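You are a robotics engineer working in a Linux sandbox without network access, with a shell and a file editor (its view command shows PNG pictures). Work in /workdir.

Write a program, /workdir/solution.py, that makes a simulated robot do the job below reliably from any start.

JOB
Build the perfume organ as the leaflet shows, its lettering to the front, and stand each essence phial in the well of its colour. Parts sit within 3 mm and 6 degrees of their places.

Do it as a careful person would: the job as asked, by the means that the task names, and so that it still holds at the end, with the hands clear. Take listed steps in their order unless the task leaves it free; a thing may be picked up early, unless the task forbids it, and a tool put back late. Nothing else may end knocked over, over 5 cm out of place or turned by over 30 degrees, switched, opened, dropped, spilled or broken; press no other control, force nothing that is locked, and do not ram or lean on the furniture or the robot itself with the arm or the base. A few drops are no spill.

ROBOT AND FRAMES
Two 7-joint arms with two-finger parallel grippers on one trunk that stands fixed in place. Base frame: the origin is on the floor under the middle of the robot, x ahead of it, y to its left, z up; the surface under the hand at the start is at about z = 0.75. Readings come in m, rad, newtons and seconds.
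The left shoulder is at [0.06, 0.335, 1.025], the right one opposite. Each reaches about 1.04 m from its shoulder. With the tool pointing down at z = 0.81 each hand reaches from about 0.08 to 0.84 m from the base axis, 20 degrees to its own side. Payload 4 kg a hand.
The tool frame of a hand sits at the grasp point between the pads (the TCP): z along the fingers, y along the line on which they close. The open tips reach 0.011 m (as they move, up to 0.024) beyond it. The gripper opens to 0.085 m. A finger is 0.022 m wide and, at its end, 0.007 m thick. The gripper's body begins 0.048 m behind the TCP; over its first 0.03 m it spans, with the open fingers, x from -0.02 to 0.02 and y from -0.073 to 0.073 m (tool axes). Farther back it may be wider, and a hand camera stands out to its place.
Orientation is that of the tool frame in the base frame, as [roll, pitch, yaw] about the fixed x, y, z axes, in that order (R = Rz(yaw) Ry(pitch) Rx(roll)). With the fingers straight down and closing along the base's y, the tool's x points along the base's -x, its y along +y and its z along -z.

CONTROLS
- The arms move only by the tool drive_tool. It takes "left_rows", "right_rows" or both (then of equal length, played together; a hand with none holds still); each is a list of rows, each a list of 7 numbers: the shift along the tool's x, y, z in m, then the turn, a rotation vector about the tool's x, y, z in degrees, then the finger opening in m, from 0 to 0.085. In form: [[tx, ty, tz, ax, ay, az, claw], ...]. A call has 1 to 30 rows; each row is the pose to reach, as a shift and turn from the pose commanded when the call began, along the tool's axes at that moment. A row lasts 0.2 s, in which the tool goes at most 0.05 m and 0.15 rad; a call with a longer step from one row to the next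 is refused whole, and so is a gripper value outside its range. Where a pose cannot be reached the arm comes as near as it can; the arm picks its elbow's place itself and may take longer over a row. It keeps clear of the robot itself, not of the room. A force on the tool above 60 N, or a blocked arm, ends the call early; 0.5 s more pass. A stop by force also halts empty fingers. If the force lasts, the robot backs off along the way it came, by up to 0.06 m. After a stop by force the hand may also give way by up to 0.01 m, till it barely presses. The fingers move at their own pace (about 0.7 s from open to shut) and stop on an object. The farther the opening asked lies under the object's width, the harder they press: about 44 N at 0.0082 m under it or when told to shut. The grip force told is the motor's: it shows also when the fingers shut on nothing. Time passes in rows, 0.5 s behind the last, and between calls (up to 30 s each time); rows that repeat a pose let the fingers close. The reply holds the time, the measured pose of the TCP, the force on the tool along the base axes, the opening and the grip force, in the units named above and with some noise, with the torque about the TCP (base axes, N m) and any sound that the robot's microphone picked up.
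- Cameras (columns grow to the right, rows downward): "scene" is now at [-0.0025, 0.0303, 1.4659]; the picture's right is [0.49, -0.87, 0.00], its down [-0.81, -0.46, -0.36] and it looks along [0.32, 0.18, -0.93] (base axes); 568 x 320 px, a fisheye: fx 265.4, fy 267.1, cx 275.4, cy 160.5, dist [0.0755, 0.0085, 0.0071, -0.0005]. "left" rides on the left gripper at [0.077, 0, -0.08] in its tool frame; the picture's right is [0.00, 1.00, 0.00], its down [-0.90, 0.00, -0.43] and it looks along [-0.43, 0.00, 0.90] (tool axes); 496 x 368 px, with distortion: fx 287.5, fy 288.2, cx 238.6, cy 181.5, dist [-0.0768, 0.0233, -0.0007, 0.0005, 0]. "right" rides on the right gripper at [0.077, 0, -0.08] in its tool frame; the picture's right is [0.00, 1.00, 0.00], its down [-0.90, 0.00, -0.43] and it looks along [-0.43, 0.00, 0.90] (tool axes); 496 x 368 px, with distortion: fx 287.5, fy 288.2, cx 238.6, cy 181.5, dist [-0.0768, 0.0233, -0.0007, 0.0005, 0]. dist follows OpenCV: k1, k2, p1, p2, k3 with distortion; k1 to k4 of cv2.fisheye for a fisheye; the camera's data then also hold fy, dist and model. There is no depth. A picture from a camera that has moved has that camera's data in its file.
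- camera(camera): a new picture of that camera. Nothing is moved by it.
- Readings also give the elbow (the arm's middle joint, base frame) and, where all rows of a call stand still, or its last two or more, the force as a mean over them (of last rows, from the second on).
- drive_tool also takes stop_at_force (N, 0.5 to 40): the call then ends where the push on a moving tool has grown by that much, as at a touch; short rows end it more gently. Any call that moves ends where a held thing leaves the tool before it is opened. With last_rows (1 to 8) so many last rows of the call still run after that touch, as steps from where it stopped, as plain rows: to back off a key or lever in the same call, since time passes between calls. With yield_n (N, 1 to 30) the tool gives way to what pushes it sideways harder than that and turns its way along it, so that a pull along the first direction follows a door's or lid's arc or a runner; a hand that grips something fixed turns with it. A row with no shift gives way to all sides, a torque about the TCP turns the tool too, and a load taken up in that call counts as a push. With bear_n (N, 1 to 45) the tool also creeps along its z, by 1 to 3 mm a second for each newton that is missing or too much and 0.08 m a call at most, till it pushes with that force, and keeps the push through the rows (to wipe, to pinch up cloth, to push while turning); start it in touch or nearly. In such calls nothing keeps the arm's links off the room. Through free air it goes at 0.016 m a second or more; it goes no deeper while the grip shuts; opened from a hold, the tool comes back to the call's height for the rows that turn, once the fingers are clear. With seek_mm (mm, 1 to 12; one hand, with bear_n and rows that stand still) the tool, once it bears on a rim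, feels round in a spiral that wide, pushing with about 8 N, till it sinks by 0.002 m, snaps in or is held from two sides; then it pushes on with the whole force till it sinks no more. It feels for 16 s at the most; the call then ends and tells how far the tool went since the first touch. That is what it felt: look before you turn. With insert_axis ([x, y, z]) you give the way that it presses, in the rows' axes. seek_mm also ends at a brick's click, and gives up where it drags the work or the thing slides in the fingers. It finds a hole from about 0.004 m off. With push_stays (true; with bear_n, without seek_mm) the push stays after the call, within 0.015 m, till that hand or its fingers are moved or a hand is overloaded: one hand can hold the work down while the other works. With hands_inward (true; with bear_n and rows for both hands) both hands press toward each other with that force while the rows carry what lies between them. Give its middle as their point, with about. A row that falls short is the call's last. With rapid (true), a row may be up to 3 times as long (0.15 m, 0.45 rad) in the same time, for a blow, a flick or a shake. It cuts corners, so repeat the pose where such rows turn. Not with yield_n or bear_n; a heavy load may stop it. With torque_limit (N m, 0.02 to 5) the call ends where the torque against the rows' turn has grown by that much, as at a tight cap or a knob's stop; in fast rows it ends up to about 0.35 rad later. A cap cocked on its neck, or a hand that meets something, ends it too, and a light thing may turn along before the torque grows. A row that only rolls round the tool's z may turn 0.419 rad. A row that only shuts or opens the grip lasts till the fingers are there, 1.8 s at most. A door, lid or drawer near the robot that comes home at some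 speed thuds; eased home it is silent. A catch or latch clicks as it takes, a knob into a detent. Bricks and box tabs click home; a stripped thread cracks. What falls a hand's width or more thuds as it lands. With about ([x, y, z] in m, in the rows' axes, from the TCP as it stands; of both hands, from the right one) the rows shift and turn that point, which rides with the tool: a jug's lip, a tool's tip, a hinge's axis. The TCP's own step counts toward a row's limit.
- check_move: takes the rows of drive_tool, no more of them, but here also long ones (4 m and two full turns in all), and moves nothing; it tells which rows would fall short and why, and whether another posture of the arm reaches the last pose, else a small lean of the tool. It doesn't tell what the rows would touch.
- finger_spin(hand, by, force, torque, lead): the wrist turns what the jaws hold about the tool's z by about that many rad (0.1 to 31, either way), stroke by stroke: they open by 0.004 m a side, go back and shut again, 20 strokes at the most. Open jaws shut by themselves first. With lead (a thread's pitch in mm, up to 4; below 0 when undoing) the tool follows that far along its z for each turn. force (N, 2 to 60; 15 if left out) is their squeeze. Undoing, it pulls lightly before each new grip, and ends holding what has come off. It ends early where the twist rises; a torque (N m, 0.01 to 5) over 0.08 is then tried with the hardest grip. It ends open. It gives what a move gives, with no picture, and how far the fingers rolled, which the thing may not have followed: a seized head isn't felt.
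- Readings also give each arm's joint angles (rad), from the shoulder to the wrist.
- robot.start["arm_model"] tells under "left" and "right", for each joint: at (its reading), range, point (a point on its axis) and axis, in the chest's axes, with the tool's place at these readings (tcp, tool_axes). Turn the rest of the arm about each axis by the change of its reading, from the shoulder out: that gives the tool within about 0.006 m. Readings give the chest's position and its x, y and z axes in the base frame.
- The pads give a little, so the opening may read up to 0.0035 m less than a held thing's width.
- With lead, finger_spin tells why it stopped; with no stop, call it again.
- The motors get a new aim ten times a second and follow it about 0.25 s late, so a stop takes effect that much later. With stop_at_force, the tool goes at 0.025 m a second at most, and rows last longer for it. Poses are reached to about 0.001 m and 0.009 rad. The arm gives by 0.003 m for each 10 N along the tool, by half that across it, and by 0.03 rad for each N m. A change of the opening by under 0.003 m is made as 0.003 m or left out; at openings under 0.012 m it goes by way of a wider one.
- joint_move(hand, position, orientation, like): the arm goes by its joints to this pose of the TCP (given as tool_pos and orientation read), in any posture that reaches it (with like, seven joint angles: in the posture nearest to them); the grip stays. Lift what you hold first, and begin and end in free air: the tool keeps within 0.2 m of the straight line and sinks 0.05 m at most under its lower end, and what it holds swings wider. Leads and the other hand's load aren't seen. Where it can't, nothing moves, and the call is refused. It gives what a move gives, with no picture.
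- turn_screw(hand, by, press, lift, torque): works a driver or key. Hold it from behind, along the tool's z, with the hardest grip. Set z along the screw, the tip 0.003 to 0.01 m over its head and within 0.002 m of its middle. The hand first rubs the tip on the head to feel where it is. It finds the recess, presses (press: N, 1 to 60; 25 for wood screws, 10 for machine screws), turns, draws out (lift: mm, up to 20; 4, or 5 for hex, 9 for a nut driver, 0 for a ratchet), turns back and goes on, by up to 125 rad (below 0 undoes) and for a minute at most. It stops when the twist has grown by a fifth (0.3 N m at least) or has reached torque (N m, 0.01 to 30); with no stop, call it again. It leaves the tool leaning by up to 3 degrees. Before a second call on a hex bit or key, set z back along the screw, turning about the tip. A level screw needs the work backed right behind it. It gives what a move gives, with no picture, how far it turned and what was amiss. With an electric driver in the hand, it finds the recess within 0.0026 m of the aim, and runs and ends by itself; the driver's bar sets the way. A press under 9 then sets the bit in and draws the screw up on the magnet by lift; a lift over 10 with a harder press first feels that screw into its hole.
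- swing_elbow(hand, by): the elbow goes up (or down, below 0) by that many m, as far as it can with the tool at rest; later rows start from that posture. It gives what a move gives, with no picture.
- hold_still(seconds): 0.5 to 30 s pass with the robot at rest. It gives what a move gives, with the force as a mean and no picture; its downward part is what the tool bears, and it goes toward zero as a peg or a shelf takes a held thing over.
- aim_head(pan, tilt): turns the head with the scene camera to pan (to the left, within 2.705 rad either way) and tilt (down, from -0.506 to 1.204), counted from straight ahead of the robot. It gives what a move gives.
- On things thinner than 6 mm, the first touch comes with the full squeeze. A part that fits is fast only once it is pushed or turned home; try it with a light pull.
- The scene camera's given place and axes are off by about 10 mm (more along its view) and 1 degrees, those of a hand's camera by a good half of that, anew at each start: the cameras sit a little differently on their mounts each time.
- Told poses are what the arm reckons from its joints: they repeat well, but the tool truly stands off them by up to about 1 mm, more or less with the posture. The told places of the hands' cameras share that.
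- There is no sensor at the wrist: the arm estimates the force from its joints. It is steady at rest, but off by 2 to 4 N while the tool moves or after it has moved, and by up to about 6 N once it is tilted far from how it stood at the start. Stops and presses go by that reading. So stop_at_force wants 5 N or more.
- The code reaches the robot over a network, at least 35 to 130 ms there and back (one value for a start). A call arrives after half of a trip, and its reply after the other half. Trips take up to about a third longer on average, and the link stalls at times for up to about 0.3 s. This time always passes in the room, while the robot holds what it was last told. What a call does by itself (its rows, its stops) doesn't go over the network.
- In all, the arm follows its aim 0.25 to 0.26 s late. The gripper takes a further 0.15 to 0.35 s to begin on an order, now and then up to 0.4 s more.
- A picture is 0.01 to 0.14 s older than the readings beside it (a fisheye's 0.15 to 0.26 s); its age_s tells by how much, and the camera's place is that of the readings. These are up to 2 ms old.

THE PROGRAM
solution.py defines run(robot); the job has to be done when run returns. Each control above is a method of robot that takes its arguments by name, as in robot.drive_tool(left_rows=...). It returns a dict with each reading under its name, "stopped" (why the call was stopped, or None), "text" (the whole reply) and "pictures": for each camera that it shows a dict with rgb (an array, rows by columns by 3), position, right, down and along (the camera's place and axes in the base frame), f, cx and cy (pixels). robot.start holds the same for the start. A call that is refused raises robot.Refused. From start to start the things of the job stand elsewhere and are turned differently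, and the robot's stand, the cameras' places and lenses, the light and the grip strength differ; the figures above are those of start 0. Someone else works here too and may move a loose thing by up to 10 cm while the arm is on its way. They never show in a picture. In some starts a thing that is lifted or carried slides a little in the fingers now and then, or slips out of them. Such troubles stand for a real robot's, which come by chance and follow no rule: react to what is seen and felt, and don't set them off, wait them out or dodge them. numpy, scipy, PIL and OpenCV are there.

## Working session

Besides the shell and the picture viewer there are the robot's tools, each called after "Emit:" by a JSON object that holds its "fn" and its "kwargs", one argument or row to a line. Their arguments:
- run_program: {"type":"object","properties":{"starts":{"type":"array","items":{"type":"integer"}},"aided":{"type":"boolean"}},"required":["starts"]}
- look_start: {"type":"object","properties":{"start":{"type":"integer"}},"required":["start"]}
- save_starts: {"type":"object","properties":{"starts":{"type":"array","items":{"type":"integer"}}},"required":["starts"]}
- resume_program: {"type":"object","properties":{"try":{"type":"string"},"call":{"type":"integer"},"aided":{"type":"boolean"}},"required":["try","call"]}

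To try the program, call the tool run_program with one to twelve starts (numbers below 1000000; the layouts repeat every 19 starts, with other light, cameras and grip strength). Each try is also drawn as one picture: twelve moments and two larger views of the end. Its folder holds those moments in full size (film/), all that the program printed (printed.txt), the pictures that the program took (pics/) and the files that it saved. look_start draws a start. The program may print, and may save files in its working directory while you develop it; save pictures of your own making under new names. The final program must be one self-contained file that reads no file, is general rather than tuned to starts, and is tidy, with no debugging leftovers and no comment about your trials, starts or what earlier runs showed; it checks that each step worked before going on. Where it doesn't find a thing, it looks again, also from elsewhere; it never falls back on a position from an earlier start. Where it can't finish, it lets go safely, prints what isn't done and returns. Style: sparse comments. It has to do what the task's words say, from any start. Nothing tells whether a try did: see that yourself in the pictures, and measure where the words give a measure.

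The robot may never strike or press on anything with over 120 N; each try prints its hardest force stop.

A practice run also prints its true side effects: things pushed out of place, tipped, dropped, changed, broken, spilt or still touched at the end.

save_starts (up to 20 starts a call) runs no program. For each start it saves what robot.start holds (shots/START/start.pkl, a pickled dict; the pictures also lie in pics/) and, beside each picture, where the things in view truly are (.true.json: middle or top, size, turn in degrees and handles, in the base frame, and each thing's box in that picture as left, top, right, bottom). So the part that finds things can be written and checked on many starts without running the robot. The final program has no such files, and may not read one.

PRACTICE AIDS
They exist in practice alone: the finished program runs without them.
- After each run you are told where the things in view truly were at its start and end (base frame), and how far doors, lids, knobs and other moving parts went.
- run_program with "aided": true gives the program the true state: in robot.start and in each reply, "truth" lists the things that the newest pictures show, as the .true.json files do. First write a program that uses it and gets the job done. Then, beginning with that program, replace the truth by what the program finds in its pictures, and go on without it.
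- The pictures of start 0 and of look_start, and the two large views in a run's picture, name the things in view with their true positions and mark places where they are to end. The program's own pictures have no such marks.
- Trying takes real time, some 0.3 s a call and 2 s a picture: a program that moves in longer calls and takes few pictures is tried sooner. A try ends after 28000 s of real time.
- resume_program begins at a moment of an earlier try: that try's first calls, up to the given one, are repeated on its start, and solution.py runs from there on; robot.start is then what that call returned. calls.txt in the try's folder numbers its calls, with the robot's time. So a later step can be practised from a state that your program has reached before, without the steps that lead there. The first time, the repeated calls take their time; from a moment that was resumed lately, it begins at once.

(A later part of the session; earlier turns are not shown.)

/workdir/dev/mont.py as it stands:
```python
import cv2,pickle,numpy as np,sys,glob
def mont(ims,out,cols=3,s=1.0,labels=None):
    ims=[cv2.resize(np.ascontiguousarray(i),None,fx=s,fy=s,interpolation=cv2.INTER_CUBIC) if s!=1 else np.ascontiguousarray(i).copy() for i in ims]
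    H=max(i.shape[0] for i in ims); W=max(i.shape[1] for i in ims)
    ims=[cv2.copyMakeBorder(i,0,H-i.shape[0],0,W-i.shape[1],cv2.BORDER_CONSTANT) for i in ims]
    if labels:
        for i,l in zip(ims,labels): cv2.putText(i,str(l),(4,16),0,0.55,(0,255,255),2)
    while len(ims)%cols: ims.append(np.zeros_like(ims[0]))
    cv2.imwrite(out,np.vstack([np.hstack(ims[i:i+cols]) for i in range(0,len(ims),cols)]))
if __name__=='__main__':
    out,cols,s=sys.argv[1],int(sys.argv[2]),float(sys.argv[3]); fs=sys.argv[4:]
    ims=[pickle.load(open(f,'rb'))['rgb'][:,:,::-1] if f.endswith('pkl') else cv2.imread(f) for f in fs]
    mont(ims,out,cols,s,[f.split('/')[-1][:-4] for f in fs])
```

```bash
cd /workdir; cat src/e_scene.py src/f_joints.py src/g_arm.py
```

```text
# ---------------------------------------------------------------- what stands where

BASE, CHEEK, TIER, CREST = base_shape(), cheek_shape(), tier_shape(), crest_shape()
PHIAL, POT, LEAFLET = phial_shape(), pot_shape(), leaflet_shape()
STANDING = (0.004, 0.004, 0.001, 0.004, 0.004, 0.03)
FLAT = (0.004, 0.004, 0.003, 0.0005, 0.0005, 0.03)
HALF_TURN = pose(R=turn(Z, 180))
MAT = 0.009                     # how far the mat under the base stands above the table


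class Part(Thing):
    """A thing of the job: the hues of its marks, and its seat on another part."""

    def __init__(self, name, shape, hues=(), on=None, seat=(0, 0, 0)):
        super().__init__(shape, None, name)
        self.last = None        # where it stood before it went missing
        self.hues, self.on, self.seat = np.reshape(hues, (-1, 3)), on, pose(np.array(seat) * MM)

    @property
    def home(self):
        return self.on.T @ self.seat

    @property
    def placed(self):
        if self.on is None or self.T is None or self.on.T is None:
            return False
        D = inverse(self.home) @ self.T
        return norm(D[:3, 3]) < 2.5 * MM and lean_of(D) < 4 and (abs(yaw_of(D)) < 4 or not self.shape.period)

    def lose(self):
        self.T, self.last = None, self.T

    def mismatch(self, hues):
        """How far these hues are from the part's own; about 1 is usual."""
        costs = np.minimum((((hues - self.hues) / (0.13, 0.15, 0.3)) ** 2).mean(1), 12)
        return np.nanmean(costs) if np.isfinite(costs).any() else 3.0 * len(costs)


def askew(thing):
    """Poses near the thing's own, with one end or side raised."""
    size = np.ptp(thing.shape.corners, axis=0)
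    turns = [turn(axis, sign * min(np.degrees(0.01 / length), 8)) for axis, length in ((X, size[1]), (Y, size[0]))
             for sign in (-1, 1)]
    return [thing.T] + [shifted(thing.T @ pose(R=R), up * Z) for R in turns for up in (0, 0.005)]


class Scene:
    def __init__(self):
        self.level = 0.759
        self.base, self.leaflet = Part('base', BASE), Part('leaflet', LEAFLET, [DARK_WOOD[0]])
        seats = [(0, CHANNEL_Y + (front + back) / 2, BOARD + top) for front, back, top in STEPS]
        cheeks = [Part(f'{side} cheek', CHEEK, [DARK_WOOD[0]], self.base, (x, CHANNEL_Y, BOARD))
                  for side, x in (('left', -SPAN), ('right', SPAN))]
        tiers = [Part(name, TIER, [COLOURS[name]] + [COLOURS[well] - 0.6 * Z for well in wells], self.base, seat)
                 for (name, wells), seat in zip(ROWS.items(), seats)]
        crest = Part('crest', CREST, [PLATE, CREST_BACK], self.base, seats[3])
        phials = [Part(f'{well} phial', PHIAL, [COLOURS[well]], tier, (x, 0, WELL_FLOOR))
                  for tier in tiers[::-1] for x, well in zip(WELLS, ROWS[tier.name])]
        pot = Part('strip pot', POT, [AMBER[0]], self.base, (0, RING_Y, BOARD))
        self.parts = [*cheeks, *tiers, crest, *phials, pot]
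        self.things = [self.base, self.leaflet, *self.parts]

    def known(self, *but):
        return [thing for thing in self.things if thing.T is not None and thing not in but]

    def missing(self):
        return [thing for thing in self.things if thing.T is None]

    def put(self, thing, T):
        """Gives a thing a new pose; what is seated on it goes along."""
        for part in self.parts:
            if part.on is thing and part.placed:
                self.put(part, T @ inverse(thing.T) @ part.T)
        thing.T = T

    def confirm(self, thing, views):
        """The thing's pose by these pictures if they show it about where it was; else None."""
        others = self.known(thing)
        found = refit(thing.shape, thing.T, views, others, STANDING, LOOSE, askew(thing))
        hues = colours(Thing(thing.shape, found.T), views, others)
        nearest = min(other.mismatch(hues) for other in self.things if other.shape is thing.shape)
        alike = np.isnan(hues).all() or thing.mismatch(hues) < min(nearest + 1.5, 7)
        dbg('  confirm', thing.name, [v.n for v in views], '%.2f %.2f' % (found.support, found.weakest), found.count, 'hue %.1f' % thing.mismatch(hues), change(thing.T, found.T) * 1000)  # DBG
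        keep(views[-1], thing.name, [Thing(thing.shape, found.T)], others)  # DBG
        return found.T if alike and found.support > 0.8 * thing.shape.least and found.weakest > 0.22 else None

    def review(self, views, region=TABLE):
        """Brings all that these pictures show well up to date."""
        for thing in self.known(self.leaflet):
            points = apply(thing.T, thing.shape.inner)
            if sum(view.sees(points, self.known(thing)).mean() > 0.6 for view in views) > 1:
                T = self.confirm(thing, views)
                if T is None:
                    thing.lose()
                else:
                    self.put(thing, T)
        self.search(views, region)

    def search(self, views, region=TABLE):
        """Looks for all missing things: first as they should stand, then as they may lie."""
        for k in range(3):
            for shape in (BASE, LEAFLET, CHEEK, TIER, CREST, PHIAL, POT):
                wanted = [thing for thing in self.missing() if thing.shape is shape]
                if wanted and k < len(shape.rests):
                    self.name(wanted, self.candidates(shape, k, len(wanted), views, region), views)

    def candidates(self, shape, k, wanted, views, region):
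        known = self.known()
        yaws = range(0, 360, 6 if shape.period == 0 else 2) if k else range(0, max(shape.period, 1), 2)
        poses = scan(shape, shifted(shape.rests[k], Z * (self.level - MAT / 2)), views, region, yaws)
        fits = []
        for T in itertools.islice((T for T in poses if not Thing(shape, T).clashes(known)), wanted + 6):
            tries = [fit(shape, shifted(T, Z * up), views, known, LOOSE) for up in (-MAT / 2, MAT / 2)]
            found = max(tries, key=lambda f: f.support)
            rest = shape.rests[k][:3, :3]
            flat = turn(Z, yaw_of(found.T[:3, :3] @ rest.T)) @ rest
            flat = fit(shape, pose(Thing(shape, found.T).middle - flat @ shape.ball[0], flat), views, known, FLAT)
            fits.append(flat if flat.support > found.support - 0.05 else found)
        chosen = []
        for found in sorted(fits, key=merit, reverse=True):
            thing = Thing(shape, found.T)
            if found.support > shape.least and found.count > 30 and not thing.clashes(known + chosen):
                chosen.append(thing)
        return chosen

    def name(self, wanted, chosen, views):
        """Tells by the colours which candidate is which part, and which way round."""
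        costs, poses = np.zeros((len(wanted), len(chosen))), {}
        for j, thing in enumerate(chosen):
            others = self.known() + chosen[:j] + chosen[j + 1:]
            ways = [thing.T, thing.T @ HALF_TURN][:1 + (thing.shape.period == 180)]
            hues = [colours(Thing(thing.shape, T), views, others) for T in ways]
            for i, part in enumerate(wanted):
                cost = [part.mismatch(seen) for seen in hues]
                costs[i, j], poses[i, j] = min(cost), ways[np.argmin(cost)]
                if len(cost) > 1 and np.ptp(cost) < 0.8:
                    costs[i, j] = np.inf
        for i, j in zip(*linear_sum_assignment(np.minimum(costs, 2.5) + 0.1 * np.arange(len(chosen)))):
            self.cost = getattr(self, 'cost', {}); self.cost[wanted[i].name] = costs[i, j]  # DBG
            if costs[i, j] < 2.5:
                wanted[i].T = poses[i, j]


class Room:
    """The known things as obstacles."""

    def __init__(self, scene, *but):
        self.things = scene.known(*but) + [Thing(thing.shape, thing.last) for thing in scene.missing() if thing.last is not None]
        self.cloud = np.vstack([np.zeros((0, 3))] + [apply(thing.T, thing.shape.skin) for thing in self.things])
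        self.floor = scene.level + max([0] + [apply(thing.shape.rests[0], thing.shape.corners)[:, 2].max()
                                              for thing in scene.missing()])

    def gap(self, shape, T):
        return shape.distance(apply(inverse(T), self.cloud))

    def screened(self, points, T):
        """The share of the points that something hides from the camera of a hand at pose T."""
        eye = apply(T, MOUNT[:3, 3])
        near = [thing for thing in self.things if norm(thing.middle - eye) < thing.shape.ball[1] + 0.2]
        return np.any([np.zeros(len(points))] + [hidden(thing, points, eye, 2 * MM) for thing in near], 0).mean()

    def leeway(self, shape, T):
        """The gap, also to the table and to whatever may stand on it unseen."""
        return min(apply(T, shape.corners)[:, 2].min() - self.floor, self.gap(shape, T))

# ---------------------------------------------------------------- the arms

DOWN = np.diag([-1.0, 1.0, -1.0])
OPEN = 0.085
HOVER = 0.07                    # how far above a grip the hand stops to look


def aimed(heading, tilt=0.0):
    """Tool axes for a hand whose camera faces this heading; tilt tips the fingers that way."""
    return turn(Z, heading) @ turn(Y, -tilt) @ DOWN


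def watching(point, distance, R):
    """The tool pose with axes R whose camera has the point in the middle of its picture."""
    return pose(point - R @ apply(MOUNT, distance * Z), R)


def between(A, B, lap=0, step=0.04, angle=0.12):
    """Poses from A to B, going lap further times round the vertical."""
    D = B[:3, :3] @ A[:3, :3].T
    twist = np.degrees(np.arctan2(D[1, 0] - D[0, 1], D[0, 0] + D[1, 1])) + 360 * lap
    swing = rotvec(A[:3, :3].T @ turn(Z, -twist) @ B[:3, :3])
    way = B[:3, 3] - A[:3, 3]
    count = max(1, int(np.ceil(max(norm(way) / step, (abs(np.radians(twist)) + norm(swing)) / angle))))
    return [pose(A[:3, 3] + s * way, turn(Z, s * twist) @ A[:3, :3] @ Rotation.from_rotvec(s * swing).as_matrix())
            for s in np.arange(1, count + 1) / count]


class Joints:
    """The arm's chain, to foresee which ways of the tool it can follow."""

    def __init__(self, model, chest, sign):
        self.sign = sign
        self.zero, self.range = np.array(model['at']), np.array(model['range'])
        self.points = apply(chest, model['point'])
        self.axes = unit(np.array(model['axis']) @ chest[:3, :3].T)
        self.tool = chest @ pose(model['tcp'], Rotation.from_matrix(np.transpose(model['tool_axes'])).as_matrix())

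    def chain(self, q):
        turns = Rotation.from_rotvec(self.axes * (q - self.zero)[:, None]).as_matrix()
        T, axes, points = np.eye(4), [], []
        for R, axis, point in zip(turns, self.axes, self.points):
            axes.append(T[:3, :3] @ axis)
            points.append(apply(T, point))
            T = T @ pose(point - R @ point, R)
        return T @ self.tool, np.array(axes), np.array(points)

    def forward(self, q):
        T, axes, points = self.chain(q)
        return T, np.vstack([np.cross(axes, T[:3, 3] - points).T, axes.T])

    def swivel(self, q):
        """By how many degrees the elbow leans outward from its highest place."""
        _, shoulder, _, elbow, _, wrist, _ = self.chain(q)[2]
        side = unit(np.cross(Z, wrist - shoulder))
        up = unit(np.cross(wrist - shoulder, side))
        return np.degrees(np.arctan2(self.sign * side @ (elbow - shoulder), up @ (elbow - shoulder)))

    def posture(self, T, swivel):
        """Joint angles for pose T with the elbow leaning so, or None."""
        x, y, _ = T[:3, 3] - 0.3 * T[:3, 2] - self.points[1]
        q = np.array([-self.sign * np.arctan2(y, x) - 0.5, 0.6, -0.8, 1.4, 0.4, 1.4, 0.0])
        start = self.forward(q)[0]
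        for target in between(start, T, step=0.08, angle=0.3) + [T] * 5:
            F, J = self.forward(q)
            lean = self.swivel(q)
            slope = [(self.swivel(q + 1e-4 * e) - lean) / 1e-4 for e in np.eye(7)[:4]] + [0] * 3
            error = np.r_[change(F, target), np.clip(swivel - lean, -10, 10)]
            J = np.vstack([J, slope])
            q = q + J.T @ np.linalg.solve(J @ J.T + 1e-4 * np.eye(7), error)
        q = np.radians(wrap(np.degrees(q)))
        return q if norm(error[:6]) < 0.002 and self.room(q) > 0.06 else None

    def room(self, q):
        return min((q - self.range[:, 0]).min(), (self.range[:, 1] - q).min())

    def follow(self, q, poses):
        """The last joint angles on this way, and the least room that the joints keep to their ends."""
        q, room = np.array(q), np.inf
        for target in poses:
            for _ in range(3):
                T, J = self.forward(q)
                error = change(T, target)
                q = q + J.T @ np.linalg.solve(J @ J.T + 1e-4 * np.eye(6), error)
            room = min(room, self.room(q))
            if norm(error[:3]) > 0.002 or room < 0:
                return q, -1.0
        return q, room



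class Trouble(Exception):
    """A step did not go as planned; point, if given, is where to look anew."""

    def __init__(self, what, point=None):
        super().__init__(what)
        self.point = point


class Arm:
    def __init__(self, robot, side):
        self.robot, self.side, self.sign = robot, side, 1 if side == 'left' else -1
        start = robot.start
        chest = pose(start['chest position'], np.transpose(start['chest axes']))
        self.joints = Joints(start['arm_model'][side], chest, self.sign)
        self.eye = Eye()
        self.slant = np.zeros(6)        # how the camera's told pose differs from the tool's readings
        self.note(start)
        self.aim, self.doubt, self.claw = self.told, 0.3, OPEN     # the pose last commanded, as far as known
        self.looks = 0
        self.held, self.hold, self.grip = None, None, None          # hold: the held part's pose in the tool's frame

    def note(self, reply):
        def read(name):
            return np.array(reply[f'{self.side}_{name}'])
        self.told = pose(read('tool_pos'), Rotation.from_euler('xyz', read('orientation')).as_matrix())
        self.T = moved(self.told, self.slant)
        self.q, self.force, self.width = read('joint angles'), read('contact_force'), float(read('width'))

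    def play(self, poses, claw=None, **options):
        """Drives through the poses; returns why the arm stopped early, if it did."""
        self.claw = self.claw if claw is None else float(np.clip(claw, 0, OPEN))
        for first in range(0, len(poses), 24):
            part = [moved(T, -self.slant) for T in poses[first:first + 24]]
            rows = [[*d[:3], *np.degrees(d[3:]), self.claw] for d in (offset(self.aim, T) for T in part)]
            reply = self.robot.drive_tool(**{f'{self.side}_rows': np.array(rows).tolist()}, **options)
            self.note(reply)
            miss = offset(part[-1], self.told)
            if reply['stopped'] or 'bear_n' in options or norm(miss[:3]) > 0.006 or norm(miss[3:]) > 0.04:
                self.aim, self.doubt = self.told, 3.0
                self.check_hold()
                return reply['stopped'] or 'fell short'
            share = self.doubt / (self.doubt + 1) * (norm(self.force) < 6)
            self.aim, self.doubt = nudged(part[-1], share * miss), (1 - share) * self.doubt + 0.003
            self.check_hold()
        return None

    def check_hold(self):
        if self.held and self.width < self.grip.width - 0.0045:
            part, self.held = self.held, None
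            part.T = part.last = None
            raise Trouble(f'the {part.name} slipped out of the fingers', self.T[:3, 3])

    def drive(self, poses, **options):
        stopped = self.play(poses, **options)
        if stopped:
            raise Trouble(f'the {self.side} arm stopped: {stopped}')

    def strain(self, T):
        """How awkward the tool pose is for this arm."""
        wrist = T[:3, 3] - 0.3 * T[:3, 2] - self.joints.points[1]
        stretch, heading = norm(wrist), wrap(yaw_of(T) + 180 - 140 * self.sign)
        if stretch > 0.725 or norm(wrist[:2]) < 0.14 or T[2, 2] > -0.4:
            return np.inf
        return max(stretch - 0.62, 0) * 20 + (heading / 170) ** 4 + (T[2, 2] + 1) * 3

    @property
    def goal(self):
        return moved(self.aim, self.slant)

    def line(self, T, claw=None, step=0.04, **options):
        return self.play(between(self.goal, T, step=step), claw, **options)

    def sink(self, T, step=0.003, force=7):
        """Goes down to T, or to a touch; any shift aside is made at once."""
        drop = self.goal[2, 3] - T[2, 3]
        above = shifted(T, max(drop - 0.0015, 0) * Z)
        return self.play(between(self.goal, above, step=0.003) + between(above, T, step=step), stop_at_force=force)

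    def rise(self, by):
        self.drive(between(self.goal, shifted(self.goal, by * Z), step=0.012))

    def fingers(self, claw):
        self.play([self.goal], claw)

    def unwind(self, T):
        """Goes to T by the joints, into an easy posture; for free air only."""
        q = self.joints.posture(T, 30)
        if q is None:
            return
        T = moved(T, -self.slant)
        try:
            self.note(self.robot.joint_move(hand=self.side, position=T[:3, 3].tolist(), like=q.tolist(),
                                            orientation=Rotation.from_matrix(T[:3, :3]).as_euler('xyz').tolist()))
        except self.robot.Refused:
            return
        self.aim, self.doubt = self.told, 1.0
        self.check_hold()

    def look(self, exact=False):
        """exact: after a move straight up or down, which leaves the arm on its commanded pose."""
        view = View(self.robot.camera(camera=self.side)['pictures'][self.side], self.eye, self.width)
        self.looks += 1
        seen(self, view)  # DBG
        self.slant += change(self.T, view.tool) / min(self.looks, 5)
        self.T = view.tool
        if exact:
            self.aim, self.doubt = moved(self.T, -self.slant), 0.0
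        return view

    def follow(self, q, corners):
        """The legs of a way through the corner poses that the joints can follow, or None."""
        legs = []
        for A, B in zip(corners, corners[1:]):
            for lap in (0, 1, -1) if norm(rotvec(inverse(A) @ B)) > 0.1 else (0,):
                part = between(A, B, lap)
                end, room = self.joints.follow(q, part)
                if room > 0.06:
                    break
            else:
                return None
            legs, q = legs + [part], end
        return legs
```

```bash
cd /workdir; cat src/h_grips.py src/i_moves.py
```

```text
# ---------------------------------------------------------------- grips

# T: the tool in the part's frame
Grip = collections.namedtuple('Grip', 'T width opening cost')
PAD = 0.008                     # from a finger's tip to the middle of its pad


def grips(point, width, headings, tilts, cost=0.0):
    """Grips with the pads at this point of a part (mm), roomy and narrow."""
    width *= MM
    return [Grip(pose(np.array(point) * MM - (tip_reach(width) - PAD) * R[:, 2], R), width, width + play,
                 cost + extra + (tilt / 25) ** 2 + 0.3 * (tilt < 0))
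            for heading in headings for tilt in tilts for R in [aimed(heading, tilt)]
            for play, extra in ((0.014, 0), (0.007, 1.5))]


SLIGHT = (0, 15, -15, 30, -30, 42)
GRIPS = {
    CHEEK: grips((0, 28, 70), 10, [90], (12, 20, 30, 40, 50)) + grips((0, 0, 38), 10, [90], SLIGHT, 1.5)
    + grips((0, 71, 142), 10, [90, -90], SLIGHT, 4),
    TIER: [grip for z, cost in ((12, 0), (15, 1), (18.5, 2.5)) for grip in grips((0, 0, z), 44, [0, 180], SLIGHT, cost)],
    CREST: grips((-32, 0, 30), 12, [0], SLIGHT) + grips((32, 0, 30), 12, [180], SLIGHT),
    PHIAL: grips((0, 0, 51), 20, [0], SLIGHT + (55,)),
    POT: grips((0, 0, 21), 24, [0], SLIGHT + (55,)),
}
SPINS = [pose(R=turn(Z, angle)) for angle in range(0, 360, 30)]

# pick, place: poses of the part, which for a round one include how it is spun
Plan = collections.namedtuple('Plan', 'arm grip pick place cost')


def bottom(thing, T):
    return (thing.shape.skin @ T[2, :3]).min() + T[2, 3]


class Planner:
    """Chooses the arm and the grip that take a part from one pose to another with most room."""

    def __init__(self, scene, part, shunned=()):
        self.part, self.room, self.shunned = part, Room(scene, part), shunned

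    def crowding(self, at, grip):
        """How tight it is for the open hand to come down on the part at this pose."""
        T, hand = at @ grip.T, hand_shape(grip.opening)
        under = bottom(self.part, at)
        if apply(T, hand_shape(grip.width).corners)[:, 2].min() < under + 2 * MM:
            return np.inf
        least = FAR
        for up in (0, 0.012, 0.035, HOVER):
            least = min(least, self.room.gap(hand, shifted(T, up * Z)),
                        2 * hand.distance(apply(inverse(shifted(T, up * Z)) @ at, self.part.shape.skin)))
            if least < 1.5 * MM:
                return np.inf
        raised = shifted(at, 0.016 * Z)
        return 0.008 / least + 12 * self.room.screened(apply(raised, self.part.shape.inner), raised @ grip.T)

    def best(self, arm, at, grip):
        """The cost and the spin of the part that are best for this grip."""
        spins = [at @ spin for spin in SPINS] if self.part.shape.period == 0 else [at]
        best = np.inf, None
        penalty = 3 * sum(plan.arm is arm and np.allclose(plan.grip.T[:3, :3], grip.T[:3, :3]) for plan in self.shunned)
        for strain, T in sorted(((arm.strain(shifted(T @ grip.T, HOVER * Z)), T) for T in spins), key=lambda pair: pair[0]):
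            if strain < best[0] and abs((T @ grip.T)[2, 1]) < 0.25:
                cost = strain + penalty + self.crowding(T, grip)
                if cost < best[0] and arm.joints.posture(T @ grip.T, 30) is not None:
                    best = cost, T
        return best

    def direct(self, arms, start, end):
        found = []
        for grip in sorted(GRIPS[self.part.shape], key=lambda grip: grip.cost):
            for arm in arms:
                if grip.cost + 1.5 > min((plan.cost for plan in found), default=np.inf):
                    break
                first, pick = self.best(arm, start, grip)
                second, place = self.best(arm, end, grip) if pick is not None else (0, None)
                if place is not None:
                    found.append(Plan(arm, grip, pick, place, grip.cost + first + second))
        return min(found, key=lambda plan: plan.cost, default=None)

# ---------------------------------------------------------------- getting about and looking

SURVEY = [(0.36, -0.36), (0.52, -0.40), (0.60, -0.24), (0.40, -0.16), (0.34, 0.0), (0.54, 0.0)]
MIDDLE = 0.1                    # the y about which the left arm mirrors the survey
WOOD_SPOTS = np.array([(x, y, BOARD) for x in range(-90, 91, 10) for y in range(-60, 101, 10)]) * MM


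class Workshop:
    def __init__(self, robot):
        self.robot, self.scene = robot, Scene()
        self.arms = [Arm(robot, 'right'), Arm(robot, 'left')]

    def route(self, arm, end):
        """The lowest clear way up, across and down to this tool pose, or None."""
        room, start = Room(self.scene, arm.held), arm.goal
        bodies = [(hand_shape(max(arm.claw, arm.width)), np.eye(4))] + [(part.shape, arm.hold) for part in [arm.held] if part]

        def clear(T):
            return all(room.leeway(shape, T @ at) > 0.018 for shape, at in bodies)

        for detour in (0, 1):
            for top in np.arange(min(start[2, 3], end[2, 3], 1.15), 1.16, 0.02):
                first, last = (shifted(T, Z * max(top - T[2, 3], 0)) for T in (start, end))
                if clear(first) and clear(last):
                    via = []
                    if detour:
                        half = between(first, last, step=norm(last[:3, 3] - first[:3, 3]) / 1.5 + MM, angle=10)[0]
                        via = [shifted(half, X * (0.46 - half[0, 3]))]
                    legs = arm.follow(arm.q, [start, first, *via, last, end])
                    if legs is None:
                        break
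                    if all(clear(T) for leg in legs[1:-1] for T in leg):
                        return [T for leg in legs for T in leg]
        return None

    def travel(self, arm, end):
        """Takes the hand to this pose; returns whether there was a way."""
        for other in self.arms:
            if other is not arm:
                self.park(other)
        if not 0 < arm.joints.swivel(arm.q) < 65:
            self.refresh(arm)
        way = self.route(arm, end)
        if way is None and self.refresh(arm):
            way = self.route(arm, end)
        if way is not None:
            arm.drive(way)
        return way is not None

    def refresh(self, arm):
        """Brings the arm into an easy posture, high above the table."""
        x, y = np.clip(arm.goal[:2, 3] * [1, arm.sign], (0.38, 0.05), (0.48, 0.45))
        high = pose([x, y * arm.sign, 1.12], aimed(wrap(yaw_of(arm.goal) + 180)))
        if arm.held:
            high = pose(high[:3, 3], arm.goal[:3, :3])
        way = self.route(arm, high)
        if way is not None:
            arm.drive(way)
            arm.unwind(high)
        return way is not None

    def park(self, arm):
        spot = pose([0.42, 0.56 * arm.sign, 1.12], aimed(180))
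        if norm(arm.T[:3, 3] - spot[:3, 3]) > 0.03:
            way = self.route(arm, spot) or (self.refresh(arm) and self.route(arm, spot))
            if not way:
                raise Trouble(f'the {arm.side} arm finds no way aside')
            arm.drive(way)

    def inspect(self, arm, point, distance, headings):
        """Pictures of a point from several sides."""
        views, room = [], Room(self.scene, arm.held)
        for heading in headings:
            for tilt, farther in itertools.product((0, -20, 20, 35), (0, 0.03, 0.07)):
                T = watching(point, distance + farther, aimed(heading * arm.sign, tilt))
                if arm.strain(T) < 4 and room.leeway(hand_shape(OPEN), T) > 0.025 and self.travel(arm, T):
                    views.append(arm.look())
                    break
        return views

    def sweep(self, arm, shift=0.0):
        """Pictures of this arm's side of the table, from straight above."""
        views, R = [], aimed(90 * arm.sign, -25)
        for x, y in SURVEY:
            eye = np.array([x + shift, MIDDLE - y if arm.sign > 0 else y, 1.2])
            if self.travel(arm, pose(eye - R @ MOUNT[:3, 3], R)):
                views.append(arm.look())
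        return views

    def base_in(self, view, near=None):
        """The base's pose by one picture alone, or None."""
        region, yaws = (TABLE, range(0, 360, 2)) if near is None else (around(near, 0.04), yaw_of(near) + np.arange(-4, 5, 2))
        poses = scan(BASE, pose(self.scene.level * Z), [view], region, yaws)[:4]
        found = max((fit(BASE, T, [view], [], LOOSE) for T in poses), key=lambda f: (f.support - 0.5) * f.count, default=None)
        return found.T if found and found.support > 0.8 and found.count > 120 else None

    def survey(self):
        """Finds everything, and calibrates both hand cameras on the base."""
        scene, base, views, sightings = self.scene, self.scene.base, [], {}
        for arm in self.arms:
            own = self.sweep(arm)
            for shift in (0.08, -0.08, None):
                near = next((T for T in map(self.base_in, own[::-1]) if T is not None), None)
                if near is not None:
                    break
                if shift is None:
                    raise Trouble('the base is not found')
                own += self.sweep(arm, shift)
            own += self.inspect(arm, near[:3, 3] + 0.02 * Z, 0.4, (20, 110, 190, 260))
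            sightings[arm] = {view: inverse(view.T) @ T for view in own for T in [self.base_in(view, near)] if T is not None}
            base.T = level(near)
            calibrate(arm.eye, base, sightings[arm])
            woods = [view.colour(apply(base.T, WOOD_SPOTS)) for view in own]
            arm.eye.gain = BASE_RGB / np.median([wood for wood in woods if wood is not None], 0)
            views += own
        scene.level = base.T[2, 3]
        scene.search(views)
        for arm in self.arms[::-1]:
            for view in self.inspect(arm, base.T[:3, 3] + 0.02 * Z, 0.21, (260, 190, 110, 20)):
                sightings[arm][view] = inverse(view.T) @ base.T
            calibrate(arm.eye, base, sightings[arm])
            dbg('cal', arm.side, len(sightings[arm]), offset(np.eye(4), arm.eye.fix) * 1000, base.T[:3, 3] * 1000, yaw_of(base.T))  # DBG
        scene.level = base.T[2, 3]


def around(T, reach):
    x, y = T[:2, 3]
    return x - reach, x + reach, y - reach, y + reach
```

```bash
cd /workdir; cat src/j_job.py dev/dbg.py
```

```text
# ---------------------------------------------------------------- the job

# how far a part sinks into its seat
DEPTH = {CHEEK: 9 * MM, TIER: 12 * MM, CREST: 12 * MM, PHIAL: 12 * MM, POT: 8 * MM}
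# how far above its grip the finger tips are still clear of a part
BRINK = {CHEEK: 0.04, TIER: 0.022, CREST: 0.032, PHIAL: 0.023, POT: 0.055}
FIRM = (0.001, 0.001, 0.001, 0.002, 0.006, 0.002)
SLID = (0.006, 0.001, 0.006, 0.003, 0.15, 0.003)
SLIDES = [pose([x * MM, 0, z * MM], turn(Y, angle)) for x in (-5, 0, 5) for z in (0, 6) for angle in (-14, -7, 0, 7, 14)]
SEATED = (0.0015, 0.0015, 0.0005, 0.001, 0.001, 0.005)


class Job(Workshop):
    def relocate(self, point):
        """Looks round a point anew, and then farther afield for whatever is still missing."""
        scene = self.scene
        arm = min(self.arms, key=lambda arm: (arm.held is not None, -arm.sign * (point[1] - MIDDLE / 2)))
        spot = np.r_[point[:2], scene.level]
        scene.review(self.inspect(arm, spot, 0.3, (20, 110, 200, 90)), around(pose(spot), 0.2))
        for shift in (0, 0.08):
            if any(thing is not scene.leaflet for thing in scene.missing()):
                dbg(' sweep for', [t.name for t in scene.missing()])  # DBG
                scene.review([view for arm in self.arms for view in self.sweep(arm, shift)])

    def sight(self, arm, part, earlier=()):
        """Looks whether the part is still there and measures it anew; returns the pictures that agree on it."""
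        views = [arm.look(exact=bool(earlier))]
        T = self.scene.confirm(part, views)
        if T is None:
            point = part.middle
            part.lose()
            raise Trouble(f'the {part.name} is not where it was', point)
        if earlier and norm(change(part.T, T)[:2]) < 2 * MM:
            views += earlier
            T = fit(part.shape, part.T, views, self.scene.known(part), STANDING).T
        part.T = T
        return views

    def pick(self, part, plan):
        arm, grip = plan.arm, plan.grip
        part.T = plan.pick
        if not self.travel(arm, shifted(part.T @ grip.T, HOVER * Z)):
            raise Trouble(f'no way to the {part.name}')
        arm.fingers(grip.opening)
        views = self.sight(arm, part)
        arm.drive(between(arm.goal, shifted(part.T @ grip.T, BRINK[part.shape] * Z), step=0.015))
        views = self.sight(arm, part, views)
        if arm.sink(part.T @ grip.T):
            raise Trouble(f'the fingers meet something at the {part.name}', part.middle)
        self.sight(arm, part, views)
        arm.fingers(0)
        dbg(' grip %.1f' % (arm.width * 1000), arm.force)  # DBG
        if abs(arm.width - grip.width + 0.001) > 0.003:
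            arm.fingers(grip.opening)
            raise Trouble(f'the {part.name} is not in the fingers', part.middle)
        # The pads centre the part and square it up.
        slip = offset(part.T @ grip.T, arm.T) * [1, 0, 1, 0, 1, 0]
        arm.held, arm.grip, arm.hold = part, grip, inverse(nudged(grip.T, slip))
        arm.drive(between(arm.goal, shifted(arm.goal, 0.03 * Z), step=0.008))

    def gauge(self, arm):
        """Looks how the held part sits in the fingers, where it may have slid."""
        view, part = arm.look(exact=True), arm.held
        found = refit(part.shape, view.tool @ arm.hold, [view], self.scene.known(part), FIRM, SLID,
                      [view.tool @ slide @ arm.hold for slide in SLIDES], view.tool)
        d = offset(view.tool, found.T @ inverse(arm.hold)) * 1000  # DBG
        dbg(' SLID' if norm(d[:3]) > 2 or abs(d[4]) > 20 else ' hand', view.n, '%.2f %.2f %d %s' % (found.support, found.weakest, found.count, d))  # DBG
        part.T, arm.hold = found.T, inverse(view.tool) @ found.T
        return view

    def place(self, part, plan):
        arm, scene, seat = plan.arm, self.scene, part.on
        spin, depth = pose(R=(inverse(part.home) @ plan.place)[:3, :3]), DEPTH[part.shape]
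        room = Room(scene, part)

        def tool(up):
            return shifted(part.home @ spin @ inverse(arm.hold), up * Z)

        def height():
            return (arm.T @ arm.hold)[2, 3] - part.home[2, 3]

        def align():
            view = self.gauge(arm)
            found = fit(seat.shape, seat.T, [view], scene.known(seat), SEATED)
            dbg(' seat', '%.2f' % found.support, found.count, change(seat.T, found.T) * 1000)  # DBG
            keep(view, part.name + ' place', [part, Thing(seat.shape, found.T)], scene.known())  # DBG
            if found.support < 0.5 and found.count > 20:
                raise Trouble(f'the {seat.name} is not where it was', seat.middle)
            scene.put(seat, found.T)
            if min(room.gap(hand_shape(arm.grip.opening), tool(up)) for up in (0, depth, 0.03)) < 0.5 * MM:
                raise Trouble(f'the {part.name} has slid too far in the fingers')

        if not self.travel(arm, tool(depth + 0.04)):
            raise Trouble(f'no way for the {part.name}')
        for attempt in range(4):
            arm.drive(between(arm.goal, tool(depth + 0.025), step=0.012))
            align()
            arm.drive(between(arm.goal, tool(depth + 0.02), step=0.012, angle=0.06))
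            arm.sink(tool(depth + 0.004))
            align()
            stop = arm.sink(tool(-0.003), step=MM, force=6)
            dbg(' BLOCKED' if height() > 0.003 else ' in', offset(tool(0) @ arm.hold, arm.T @ arm.hold) * 1000, arm.force, stop and stop[:18])  # DBG
            if height() > 0.003 and (attempt or part.shape not in (TIER, CREST)):
                stop = arm.play([arm.goal] * 3, bear_n=6, seek_mm=2, insert_axis=(-arm.T[2, :3]).tolist())
                dbg(' SEEK', offset(tool(0) @ arm.hold, arm.T @ arm.hold) * 1000, arm.force, stop[:60])  # DBG
            if height() < 0.003:
                break
            arm.rise(0.012)
        else:
            raise Trouble(f'the {part.name} does not go in')
        self.release(arm, part.home @ spin)

    def release(self, arm, T):
        part, arm.held = arm.held, None
        part.T = T
        arm.fingers(arm.grip.opening)
        arm.rise(HOVER)
        self.sight(arm, part)

    def put_back(self, arm, T):
        self.travel(arm, shifted(T @ inverse(arm.hold), 0.04 * Z))
        arm.sink(shifted(T @ inverse(arm.hold), -0.003 * Z), step=0.002, force=6)
        self.release(arm, T)

    def move(self, part, shunned):
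        plan = Planner(self.scene, part, shunned).direct(self.arms, part.T, part.home)
        if plan is None:
            raise Trouble(f'no grip for the {part.name}', part.middle)
        dbg(part.name, plan.arm.side, '%.1f' % plan.cost, 'call', calls())  # DBG
        try:
            self.pick(part, plan)
            self.place(part, plan)
        except Trouble as trouble:
            dbg('TROUBLE', calls(), trouble.args, plan.arm.T[:3, 3] * 1000, self.robot.stop)  # DBG
            if part.T is not None:
                shunned.append(plan)
            if plan.arm.held:
                self.put_back(plan.arm, plan.pick)
            raise

    def build(self):
        scene = self.scene
        tries, shunned = collections.Counter(), collections.defaultdict(list)
        while True:
            part = next((part for part in scene.parts if not part.placed), None)
            if part is None:
                return
            tries[part] += 1
            if tries[part] > 4:
                raise Trouble(f'the {part.name} is not in its place')
            try:
                if part.T is None:
                    self.relocate(scene.base.middle)
                else:
                    self.move(part, shunned[part])
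            except Trouble as trouble:
                print(trouble)
                if trouble.point is not None:
                    self.relocate(trouble.point)


def run(robot):
    job = Job(robot)
    try:
        job.survey()
        job.build()
        for arm in job.arms:
            job.park(arm)
    except Trouble as trouble:
        print('Not done:', trouble)

# ---- development only
import pickle, time, traceback
np.set_printoptions(precision=1,suppress=True,linewidth=200)
_T=[]; _L=[]; _V=[]; _K=[]; _N=[0,0]; _R=[None]
def dbg(*a): _L.append(' '.join(str(x) for x in a))
def calls(): return _N[0]
def seen(arm,view):
    view.n=len(_V); p=dict(_R[0]); p['rgb']=cv2.imencode('.png',p['rgb'])[1]
    _V.append(dict(side=arm.side,pic=p,width=arm.width,fix=arm.eye.fix,gain=arm.eye.gain,call=_N[0],told=arm.told,q=arm.q,world={t.name:t.T for t in _J[0].scene.things},held=arm.held and arm.held.name,grip=arm.hold))
def keep(view,label,things,others):
    nm={BASE:'BASE',CHEEK:'CHEEK',TIER:'TIER',CREST:'CREST',PHIAL:'PHIAL',POT:'POT',LEAFLET:'LEAFLET'}
    _K.append((view.n,label,[(nm[t.shape],t.T) for t in things]))
class _Spy:
    def __init__(s,r): s.r=r; s.start=r.start; s.Refused=r.Refused; s.truth={}
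    def __getattr__(s,n):
        def f(**k):
            rep=getattr(s.r,n)(**k); _N[0]+=1
            if n=='camera': _R[0]=rep['pictures'][k['camera']]
            if 'sound' in rep['text'].lower() or 'thud' in rep['text'].lower(): dbg('  SOUND',_N[0],[l for l in rep['text'].split('\n') if 'sound' in l.lower() or 'thud' in l.lower()])
            s.last=rep; s.stop=rep.get('stopped') if n!='camera' else getattr(s,'stop',None); _T.append((_N[0],n,rep.get('time_s'),rep.get('stopped'),[rep.get(a+b) for a in ('left_','right_') for b in ('tool_pos','width','contact_force')])); _N[1]=rep.get('time_s',_N[1])
            return rep
        return f
_J=[None]; _init=Job.__init__
def _i(self,robot): _J[0]=self; _init(self,robot)
Job.__init__=_i
_run=run
def run(robot):
    t0=time.time()
    try: _run(_Spy(robot))
    except Exception: dbg(traceback.format_exc()); print(traceback.format_exc()[-600:])
    print('calls',_N[0],'sim',_N[1],'pics',len(_V),'real %.0f'%(time.time()-t0))
    open('log.txt','w').write('\n'.join(_L)+'\n'); pickle.dump(dict(views=_V,keep=_K,calls=_T),open('views.pkl','wb'))
```

```bash
cd /workdir; ls runs | tail -8; ls runs/015*24*; grep -v refit runs/015*24*/log.txt | tail -70 | cut -c1-170; cat dev/rv.py dev/load.py
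```

```text
012_start30
013_start0
014_start19
014_start20
015_start19
015_start20
015_start21
015_start24
calls.txt
film
film.png
log.txt
pics
printed.txt
solution.py
views.pkl
  confirm green phial [76] 0.89 0.78 115 hue 1.4 [ 0.   0.1  0.  -0.3 -0.1  0. ]
 grip 20.0 [0.1 0.5 5.3]
TROUBLE 234 ('no way for the green phial',) [ 461.8   49.8 1120.3] None
  confirm green phial [77] 0.86 0.83 124 hue 0.3 [ 1.3  0.4 -0.5 -1.2 -0.1 -0. ]
green phial right 3.5 call 239
  confirm green phial [78] 0.84 0.82 124 hue 0.1 [-1.4 -0.8 -0.4 -0.2  0.9 -0.1]
  confirm green phial [79] 0.89 0.82 132 hue 0.4 [ 0.   0.1  0.3  1.   0.7 -0.1]
  confirm green phial [80] 0.90 0.87 132 hue 0.9 [ 0.2  0.1  0.3  0.1  1.3 -0.1]
 grip 20.0 [-0.1 -0.7 -0.2]
 hand 81 0.78 0.62 97 [ 0.1 -0.3 -1.1  0.3  0.6 -0.1]
 seat 0.97 186 [ 0.5 -2.1  0.6  0.3 -0.  -6.6]
 hand 82 0.87 0.72 98 [-0.1 -0.1  0.3  0.5  0.9 -0.1]
 seat 0.95 156 [ 0.  -0.  -0.   0.2  0.  -0.4]
 in [-0.1  1.  -0.5  4.5 -5.7 -1.8] [-1.4 -0.3  4.2] None
  confirm green phial [83] 0.86 0.80 94 hue 3.0 [ 0.3  0.6 -1.3  0.1 -0.7 -0. ]
white phial left 2.2 call 262
  confirm white phial [84] 0.79 0.70 110 hue 0.2 [ 0.5  0.9  0.2  0.1  0.3 -0. ]
  confirm white phial [85] 0.78 0.70 120 hue 0.4 [-0.1  0.3 -0.4  1.6  0.8 -0. ]
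  confirm white phial [86] 0.73 0.70 124 hue 0.6 [ 0.2  0.4 -0.1  1.4  0.5 -0.1]
 grip 20.0 [0.7 0.9 2.6]
 hand 87 0.72 0.67 87 [ 0.2 -0.1 -0.2  0.3 -1.3  0. ]
 seat 0.93 151 [-0.3  1.1 -0.   0.  -0.   1.2]
 hand 88 0.71 0.64 88 [-0.1  0.1  0.4  0.1 -1.5  0. ]
 seat 0.91 117 [ 0.1  0.1 -0.2  0.  -0.  -0. ]
 in [-0.1 -0.2 -1.1  0.9 -0.9  6. ] [-0.5  1.1  5. ] None
  confirm white phial [89] 0.69 0.52 84 hue 0.2 [-0.7 -0.6 -0.4  0.2 -0.3 -0. ]
orange phial right 2.5 call 284
  confirm orange phial [90] 0.87 0.85 124 hue 0.5 [-0.4 -0.3 -0.2  1.4  0.1 -0. ]
  confirm orange phial [91] 0.92 0.85 132 hue 0.7 [-0.5  0.3 -0.3  0.8  0.5  0. ]
  confirm orange phial [92] 0.89 0.78 132 hue 1.1 [-0.2  0.1 -0.3  0.5  0.9  0.1]
 grip 19.5 [0.2 0.1 2. ]
TROUBLE 297 ('no way for the orange phial',) [ 480.1  -98.3 1120.3] None
  confirm orange phial [93] 0.86 0.85 124 hue 0.5 [ 0.8 -0.3 -0.4  1.1  0.9 -0. ]
orange phial left 2.8 call 302
  confirm orange phial [94] 0.88 0.84 124 hue 3.0 [ 1.   1.4 -0.4  1.  -0.9 -0.1]
TROUBLE 307 ('the orange phial is not where it was',) [517.  -97.5 895.9] None
  confirm red phial [95, 96, 97, 98] 0.88 0.87 256 hue 0.1 [-0.  -0.6 -0.5 -2.4  1.8 -0. ]
  confirm purple phial [95, 96, 97, 98] 0.92 0.89 258 hue 0.0 [-0.1  0.1 -0.3 -3.   0.4  0. ]
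  confirm pink phial [95, 96, 97, 98] 0.91 0.87 236 hue 0.2 [ 0.1 -0.2  0.2 -1.1  0.4  0. ]
  confirm blue phial [95, 96, 97, 98] 0.89 0.81 175 hue 0.2 [-0.2 -0.1 -0.3 -2.2  1.2 -0. ]
  confirm brown phial [95, 96, 97, 98] 0.85 0.82 318 hue 0.0 [-0.   0.1 -0.6 -2.9  1.5 -0. ]
  confirm black phial [95, 96, 97, 98] 0.77 0.69 158 hue 0.2 [ 0.2 -0.5 -0.1 -1.5  1.4 -0. ]
  confirm teal phial [95, 96, 97, 98] 0.87 0.81 296 hue 0.3 [ 0.2 -0.4 -0.2 -2.3  0.6 -0. ]
  confirm grey phial [95, 96, 97, 98] 0.73 0.67 287 hue 0.1 [-0.  -0.7 -0.2 -1.9  0.2 -0. ]
  confirm strip pot [95, 96, 97, 98] 0.78 0.73 83 hue 0.0 [ 0.7 -0.1 -0.3 -0.4  0.2  0. ]
orange phial left 2.9 call 318
  confirm orange phial [99] 0.87 0.81 124 hue 2.6 [ 0.5  1.4 -1.   0.8 -1.2 -0. ]
TROUBLE 323 ('the orange phial is not where it was',) [516.8 -97.7 896.3] None
  confirm red phial [100, 101, 102, 103] 0.90 0.89 258 hue 0.0 [-0.2  0.   0.1 -2.4  1.5  0. ]
  confirm purple phial [100, 101, 102, 103] 0.91 0.88 258 hue 0.0 [-0.2 -0.2 -0.3 -2.6  0.6 -0. ]
  confirm pink phial [100, 101, 102, 103] 0.88 0.84 236 hue 0.2 [-0.2  0.  -0.  -1.1  0.3  0. ]
  confirm blue phial [100, 101, 102, 103] 0.89 0.78 170 hue 0.2 [-0.2  0.  -0.2 -1.5  0.9 -0. ]
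  confirm brown phial [100, 101, 102, 103] 0.84 0.81 320 hue 0.0 [-0.2 -0.2 -0.1 -2.6  1.2 -0. ]
  confirm black phial [100, 101, 102, 103] 0.71 0.65 156 hue 0.3 [-0.1  0.1  0.  -1.6  1.   0. ]
  confirm teal phial [100, 101, 102, 103] 0.86 0.82 304 hue 0.4 [-0.3 -0.1 -0.2 -2.3  0.1  0.1]
  confirm grey phial [100, 101, 102, 103] 0.78 0.75 288 hue 0.1 [-0.2 -0.   0.1 -1.   0.5 -0. ]
  confirm strip pot [100, 101, 102, 103] 0.81 0.77 81 hue 0.1 [-0.3 -0.  -0.1 -0.4  0.1  0. ]
orange phial left 2.9 call 334
  confirm orange phial [104] 0.86 0.80 124 hue 2.6 [ 0.6  1.5 -0.6  0.6 -0.9 -0. ]
  confirm orange phial [105] 0.90 0.81 132 hue 5.1 [ 0.3  0.2  0.   1.  -0.4  0. ]
TROUBLE 341 ('the orange phial is not where it was',) [518.1 -95.3 848.5] None
  confirm red phial [106, 107, 108, 109] 0.89 0.89 256 hue 0.0 [-0.1 -0.1  0.1 -2.6  1.2  0.1]
  confirm purple phial [106, 107, 108, 109] 0.92 0.89 258 hue 0.0 [-0.1 -0.1  0.2 -2.4  0.4  0. ]
  confirm pink phial [106, 107, 108, 109] 0.89 0.83 233 hue 0.2 [-0.1 -0.1  0.1 -1.5  0.9 -0. ]
  confirm blue phial [106, 107, 108, 109] 0.90 0.77 168 hue 0.1 [-0.3 -0.2  0.1 -1.3  0.6  0. ]
  confirm brown phial [106, 107, 108, 109] 0.85 0.82 317 hue 0.0 [-0.1 -0.   0.2 -2.6  1.2  0.2]
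  confirm black phial [106, 107, 108, 109] 0.74 0.69 157 hue 0.2 [-0.1 -0.1  0.1 -1.3  0.6  0.1]
  confirm teal phial [106, 107, 108, 109] 0.88 0.84 301 hue 0.3 [-0.  -0.1  0.2 -1.5 -0.1  0.1]
  confirm grey phial [106, 107, 108, 109] 0.77 0.71 283 hue 0.1 [-0.1 -0.   0.1 -1.4  0.4 -0. ]
  confirm strip pot [106, 107, 108, 109] 0.79 0.64 81 hue 0.1 [-0.2 -0.4 -0.2 -0.2  0.3 -0. ]
# usage: rv.py run_dir out n n n ...  : overlays of the logged views
exec(open('/workdir/dev/load.py').read())
def views(d):
    D=pickle.load(open(d+'/views.pkl','rb')); V=[]
    for e in D['views']:
        p=dict(e['pic']); p['rgb']=cv2.imdecode(p['rgb'],1); eye=Eye(); eye.fix,eye.gain=e['fix'],e['gain']; v=View(p,eye,e['width']); v.e=e; v.n=len(V); v.side=e['side']; v.keep=[]; v.label=''; V.append(v)
    for n,l,th in D['keep']: V[n].keep=[Thing(globals()[s],T) for s,T in th]; V[n].label=l
    return V
def scene_of(v):
    S=Scene()
    for t in S.things: t.T=v.e['world'][t.name]
    return S
if __name__=='__main__':
    V=views(sys.argv[1]); s=float(sys.argv[2]); ns=[int(a) for a in sys.argv[3:]]
    mont([overlay(V[n],V[n].keep,s) for n in ns],'/workdir/v/a.png',max(1,min(len(ns),int(4/s))),labels=['%d %s'%(n%len(V),V[n].label) for n in ns])
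import sys,glob,pickle,time,os; sys.path.insert(0,'/workdir/dev')
exec("".join(open(f).read() for f in sorted(glob.glob("/workdir/src/*.py"))))
dbg=lambda *a:None; seen=keep=lambda *a:None
from mont import mont
np.set_printoptions(precision=2,suppress=True,linewidth=170)
STARTS=sorted(int(f.split('/s')[-1][:-4]) for f in glob.glob('/workdir/data/s*.pkl'))
def load(k,cal=False):
    d=pickle.load(open(f'/workdir/data/s{k}.pkl','rb')); eyes={'left':Eye(),'right':Eye()}; V=[]
    if cal:
        for s,f in pickle.load(open(f'/workdir/data/c{k}.pkl','rb'))['fix'].items(): eyes[s].fix=f
    for e in d['log']:
        p=dict(e['pic']); p['rgb']=cv2.imdecode(p['rgb'],1); v=View(p,eyes[e['side']],e['width']); v.tag,v.side,v.e,v.n=e["tag"],e["side"],e,len(V); V.append(v)
    return V,eyes,d['truth']
def bgr(v): return np.uint8(v.rgb[:,:,::-1]).copy()
def overlay(view,things,s=2,im=None):
    im=cv2.resize(bgr(view),None,fx=s,fy=s,interpolation=cv2.INTER_CUBIC) if im is None else im
    for thing in things:
        if thing.T is None: continue
        m=Matches(view,thing,[t for t in things if t is not thing],2)
        if not len(m.points): continue
        uv=view.project(apply(thing.T,m.points)); e=m.linearise(thing.T)[0]
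        for a,w,r in zip(uv,m.weight,e): cv2.circle(im,tuple(int(x) for x in (a+.5)*s*16-8),14,(0,255,0) if w>.5 and abs(r)<.9 else (0,0,255),-1,cv2.LINE_AA,4)
    return im
WOOD_=np.array([118,88,72.])
def loadn(k):
    V,eyes,tr=load(k,True); c=pickle.load(open(f'/workdir/data/c{k}.pkl','rb'))
    P=np.array([[x,y,14] for x in range(-90,91,10) for y in range(-60,101,10)])*MM
    for s in ('right','left'):
        cs=np.array([c_ for c_ in (v.colour(apply(c['base'][s],P)) for v in V if v.side==s) if c_ is not None]); eyes[s].gain=WOOD_/np.median(cs,0)
    return V,eyes,tr,c
def world(k):
    S=Scene(); w=pickle.load(open(f'/workdir/data/w{k}.pkl','rb'))
    for p in S.things: p.T=w[p.name]
    return S
```

```bash
cd /workdir; python3 dev/rv.py runs/015_start24 2 94 99 105 106
```

```text
(no output)
```

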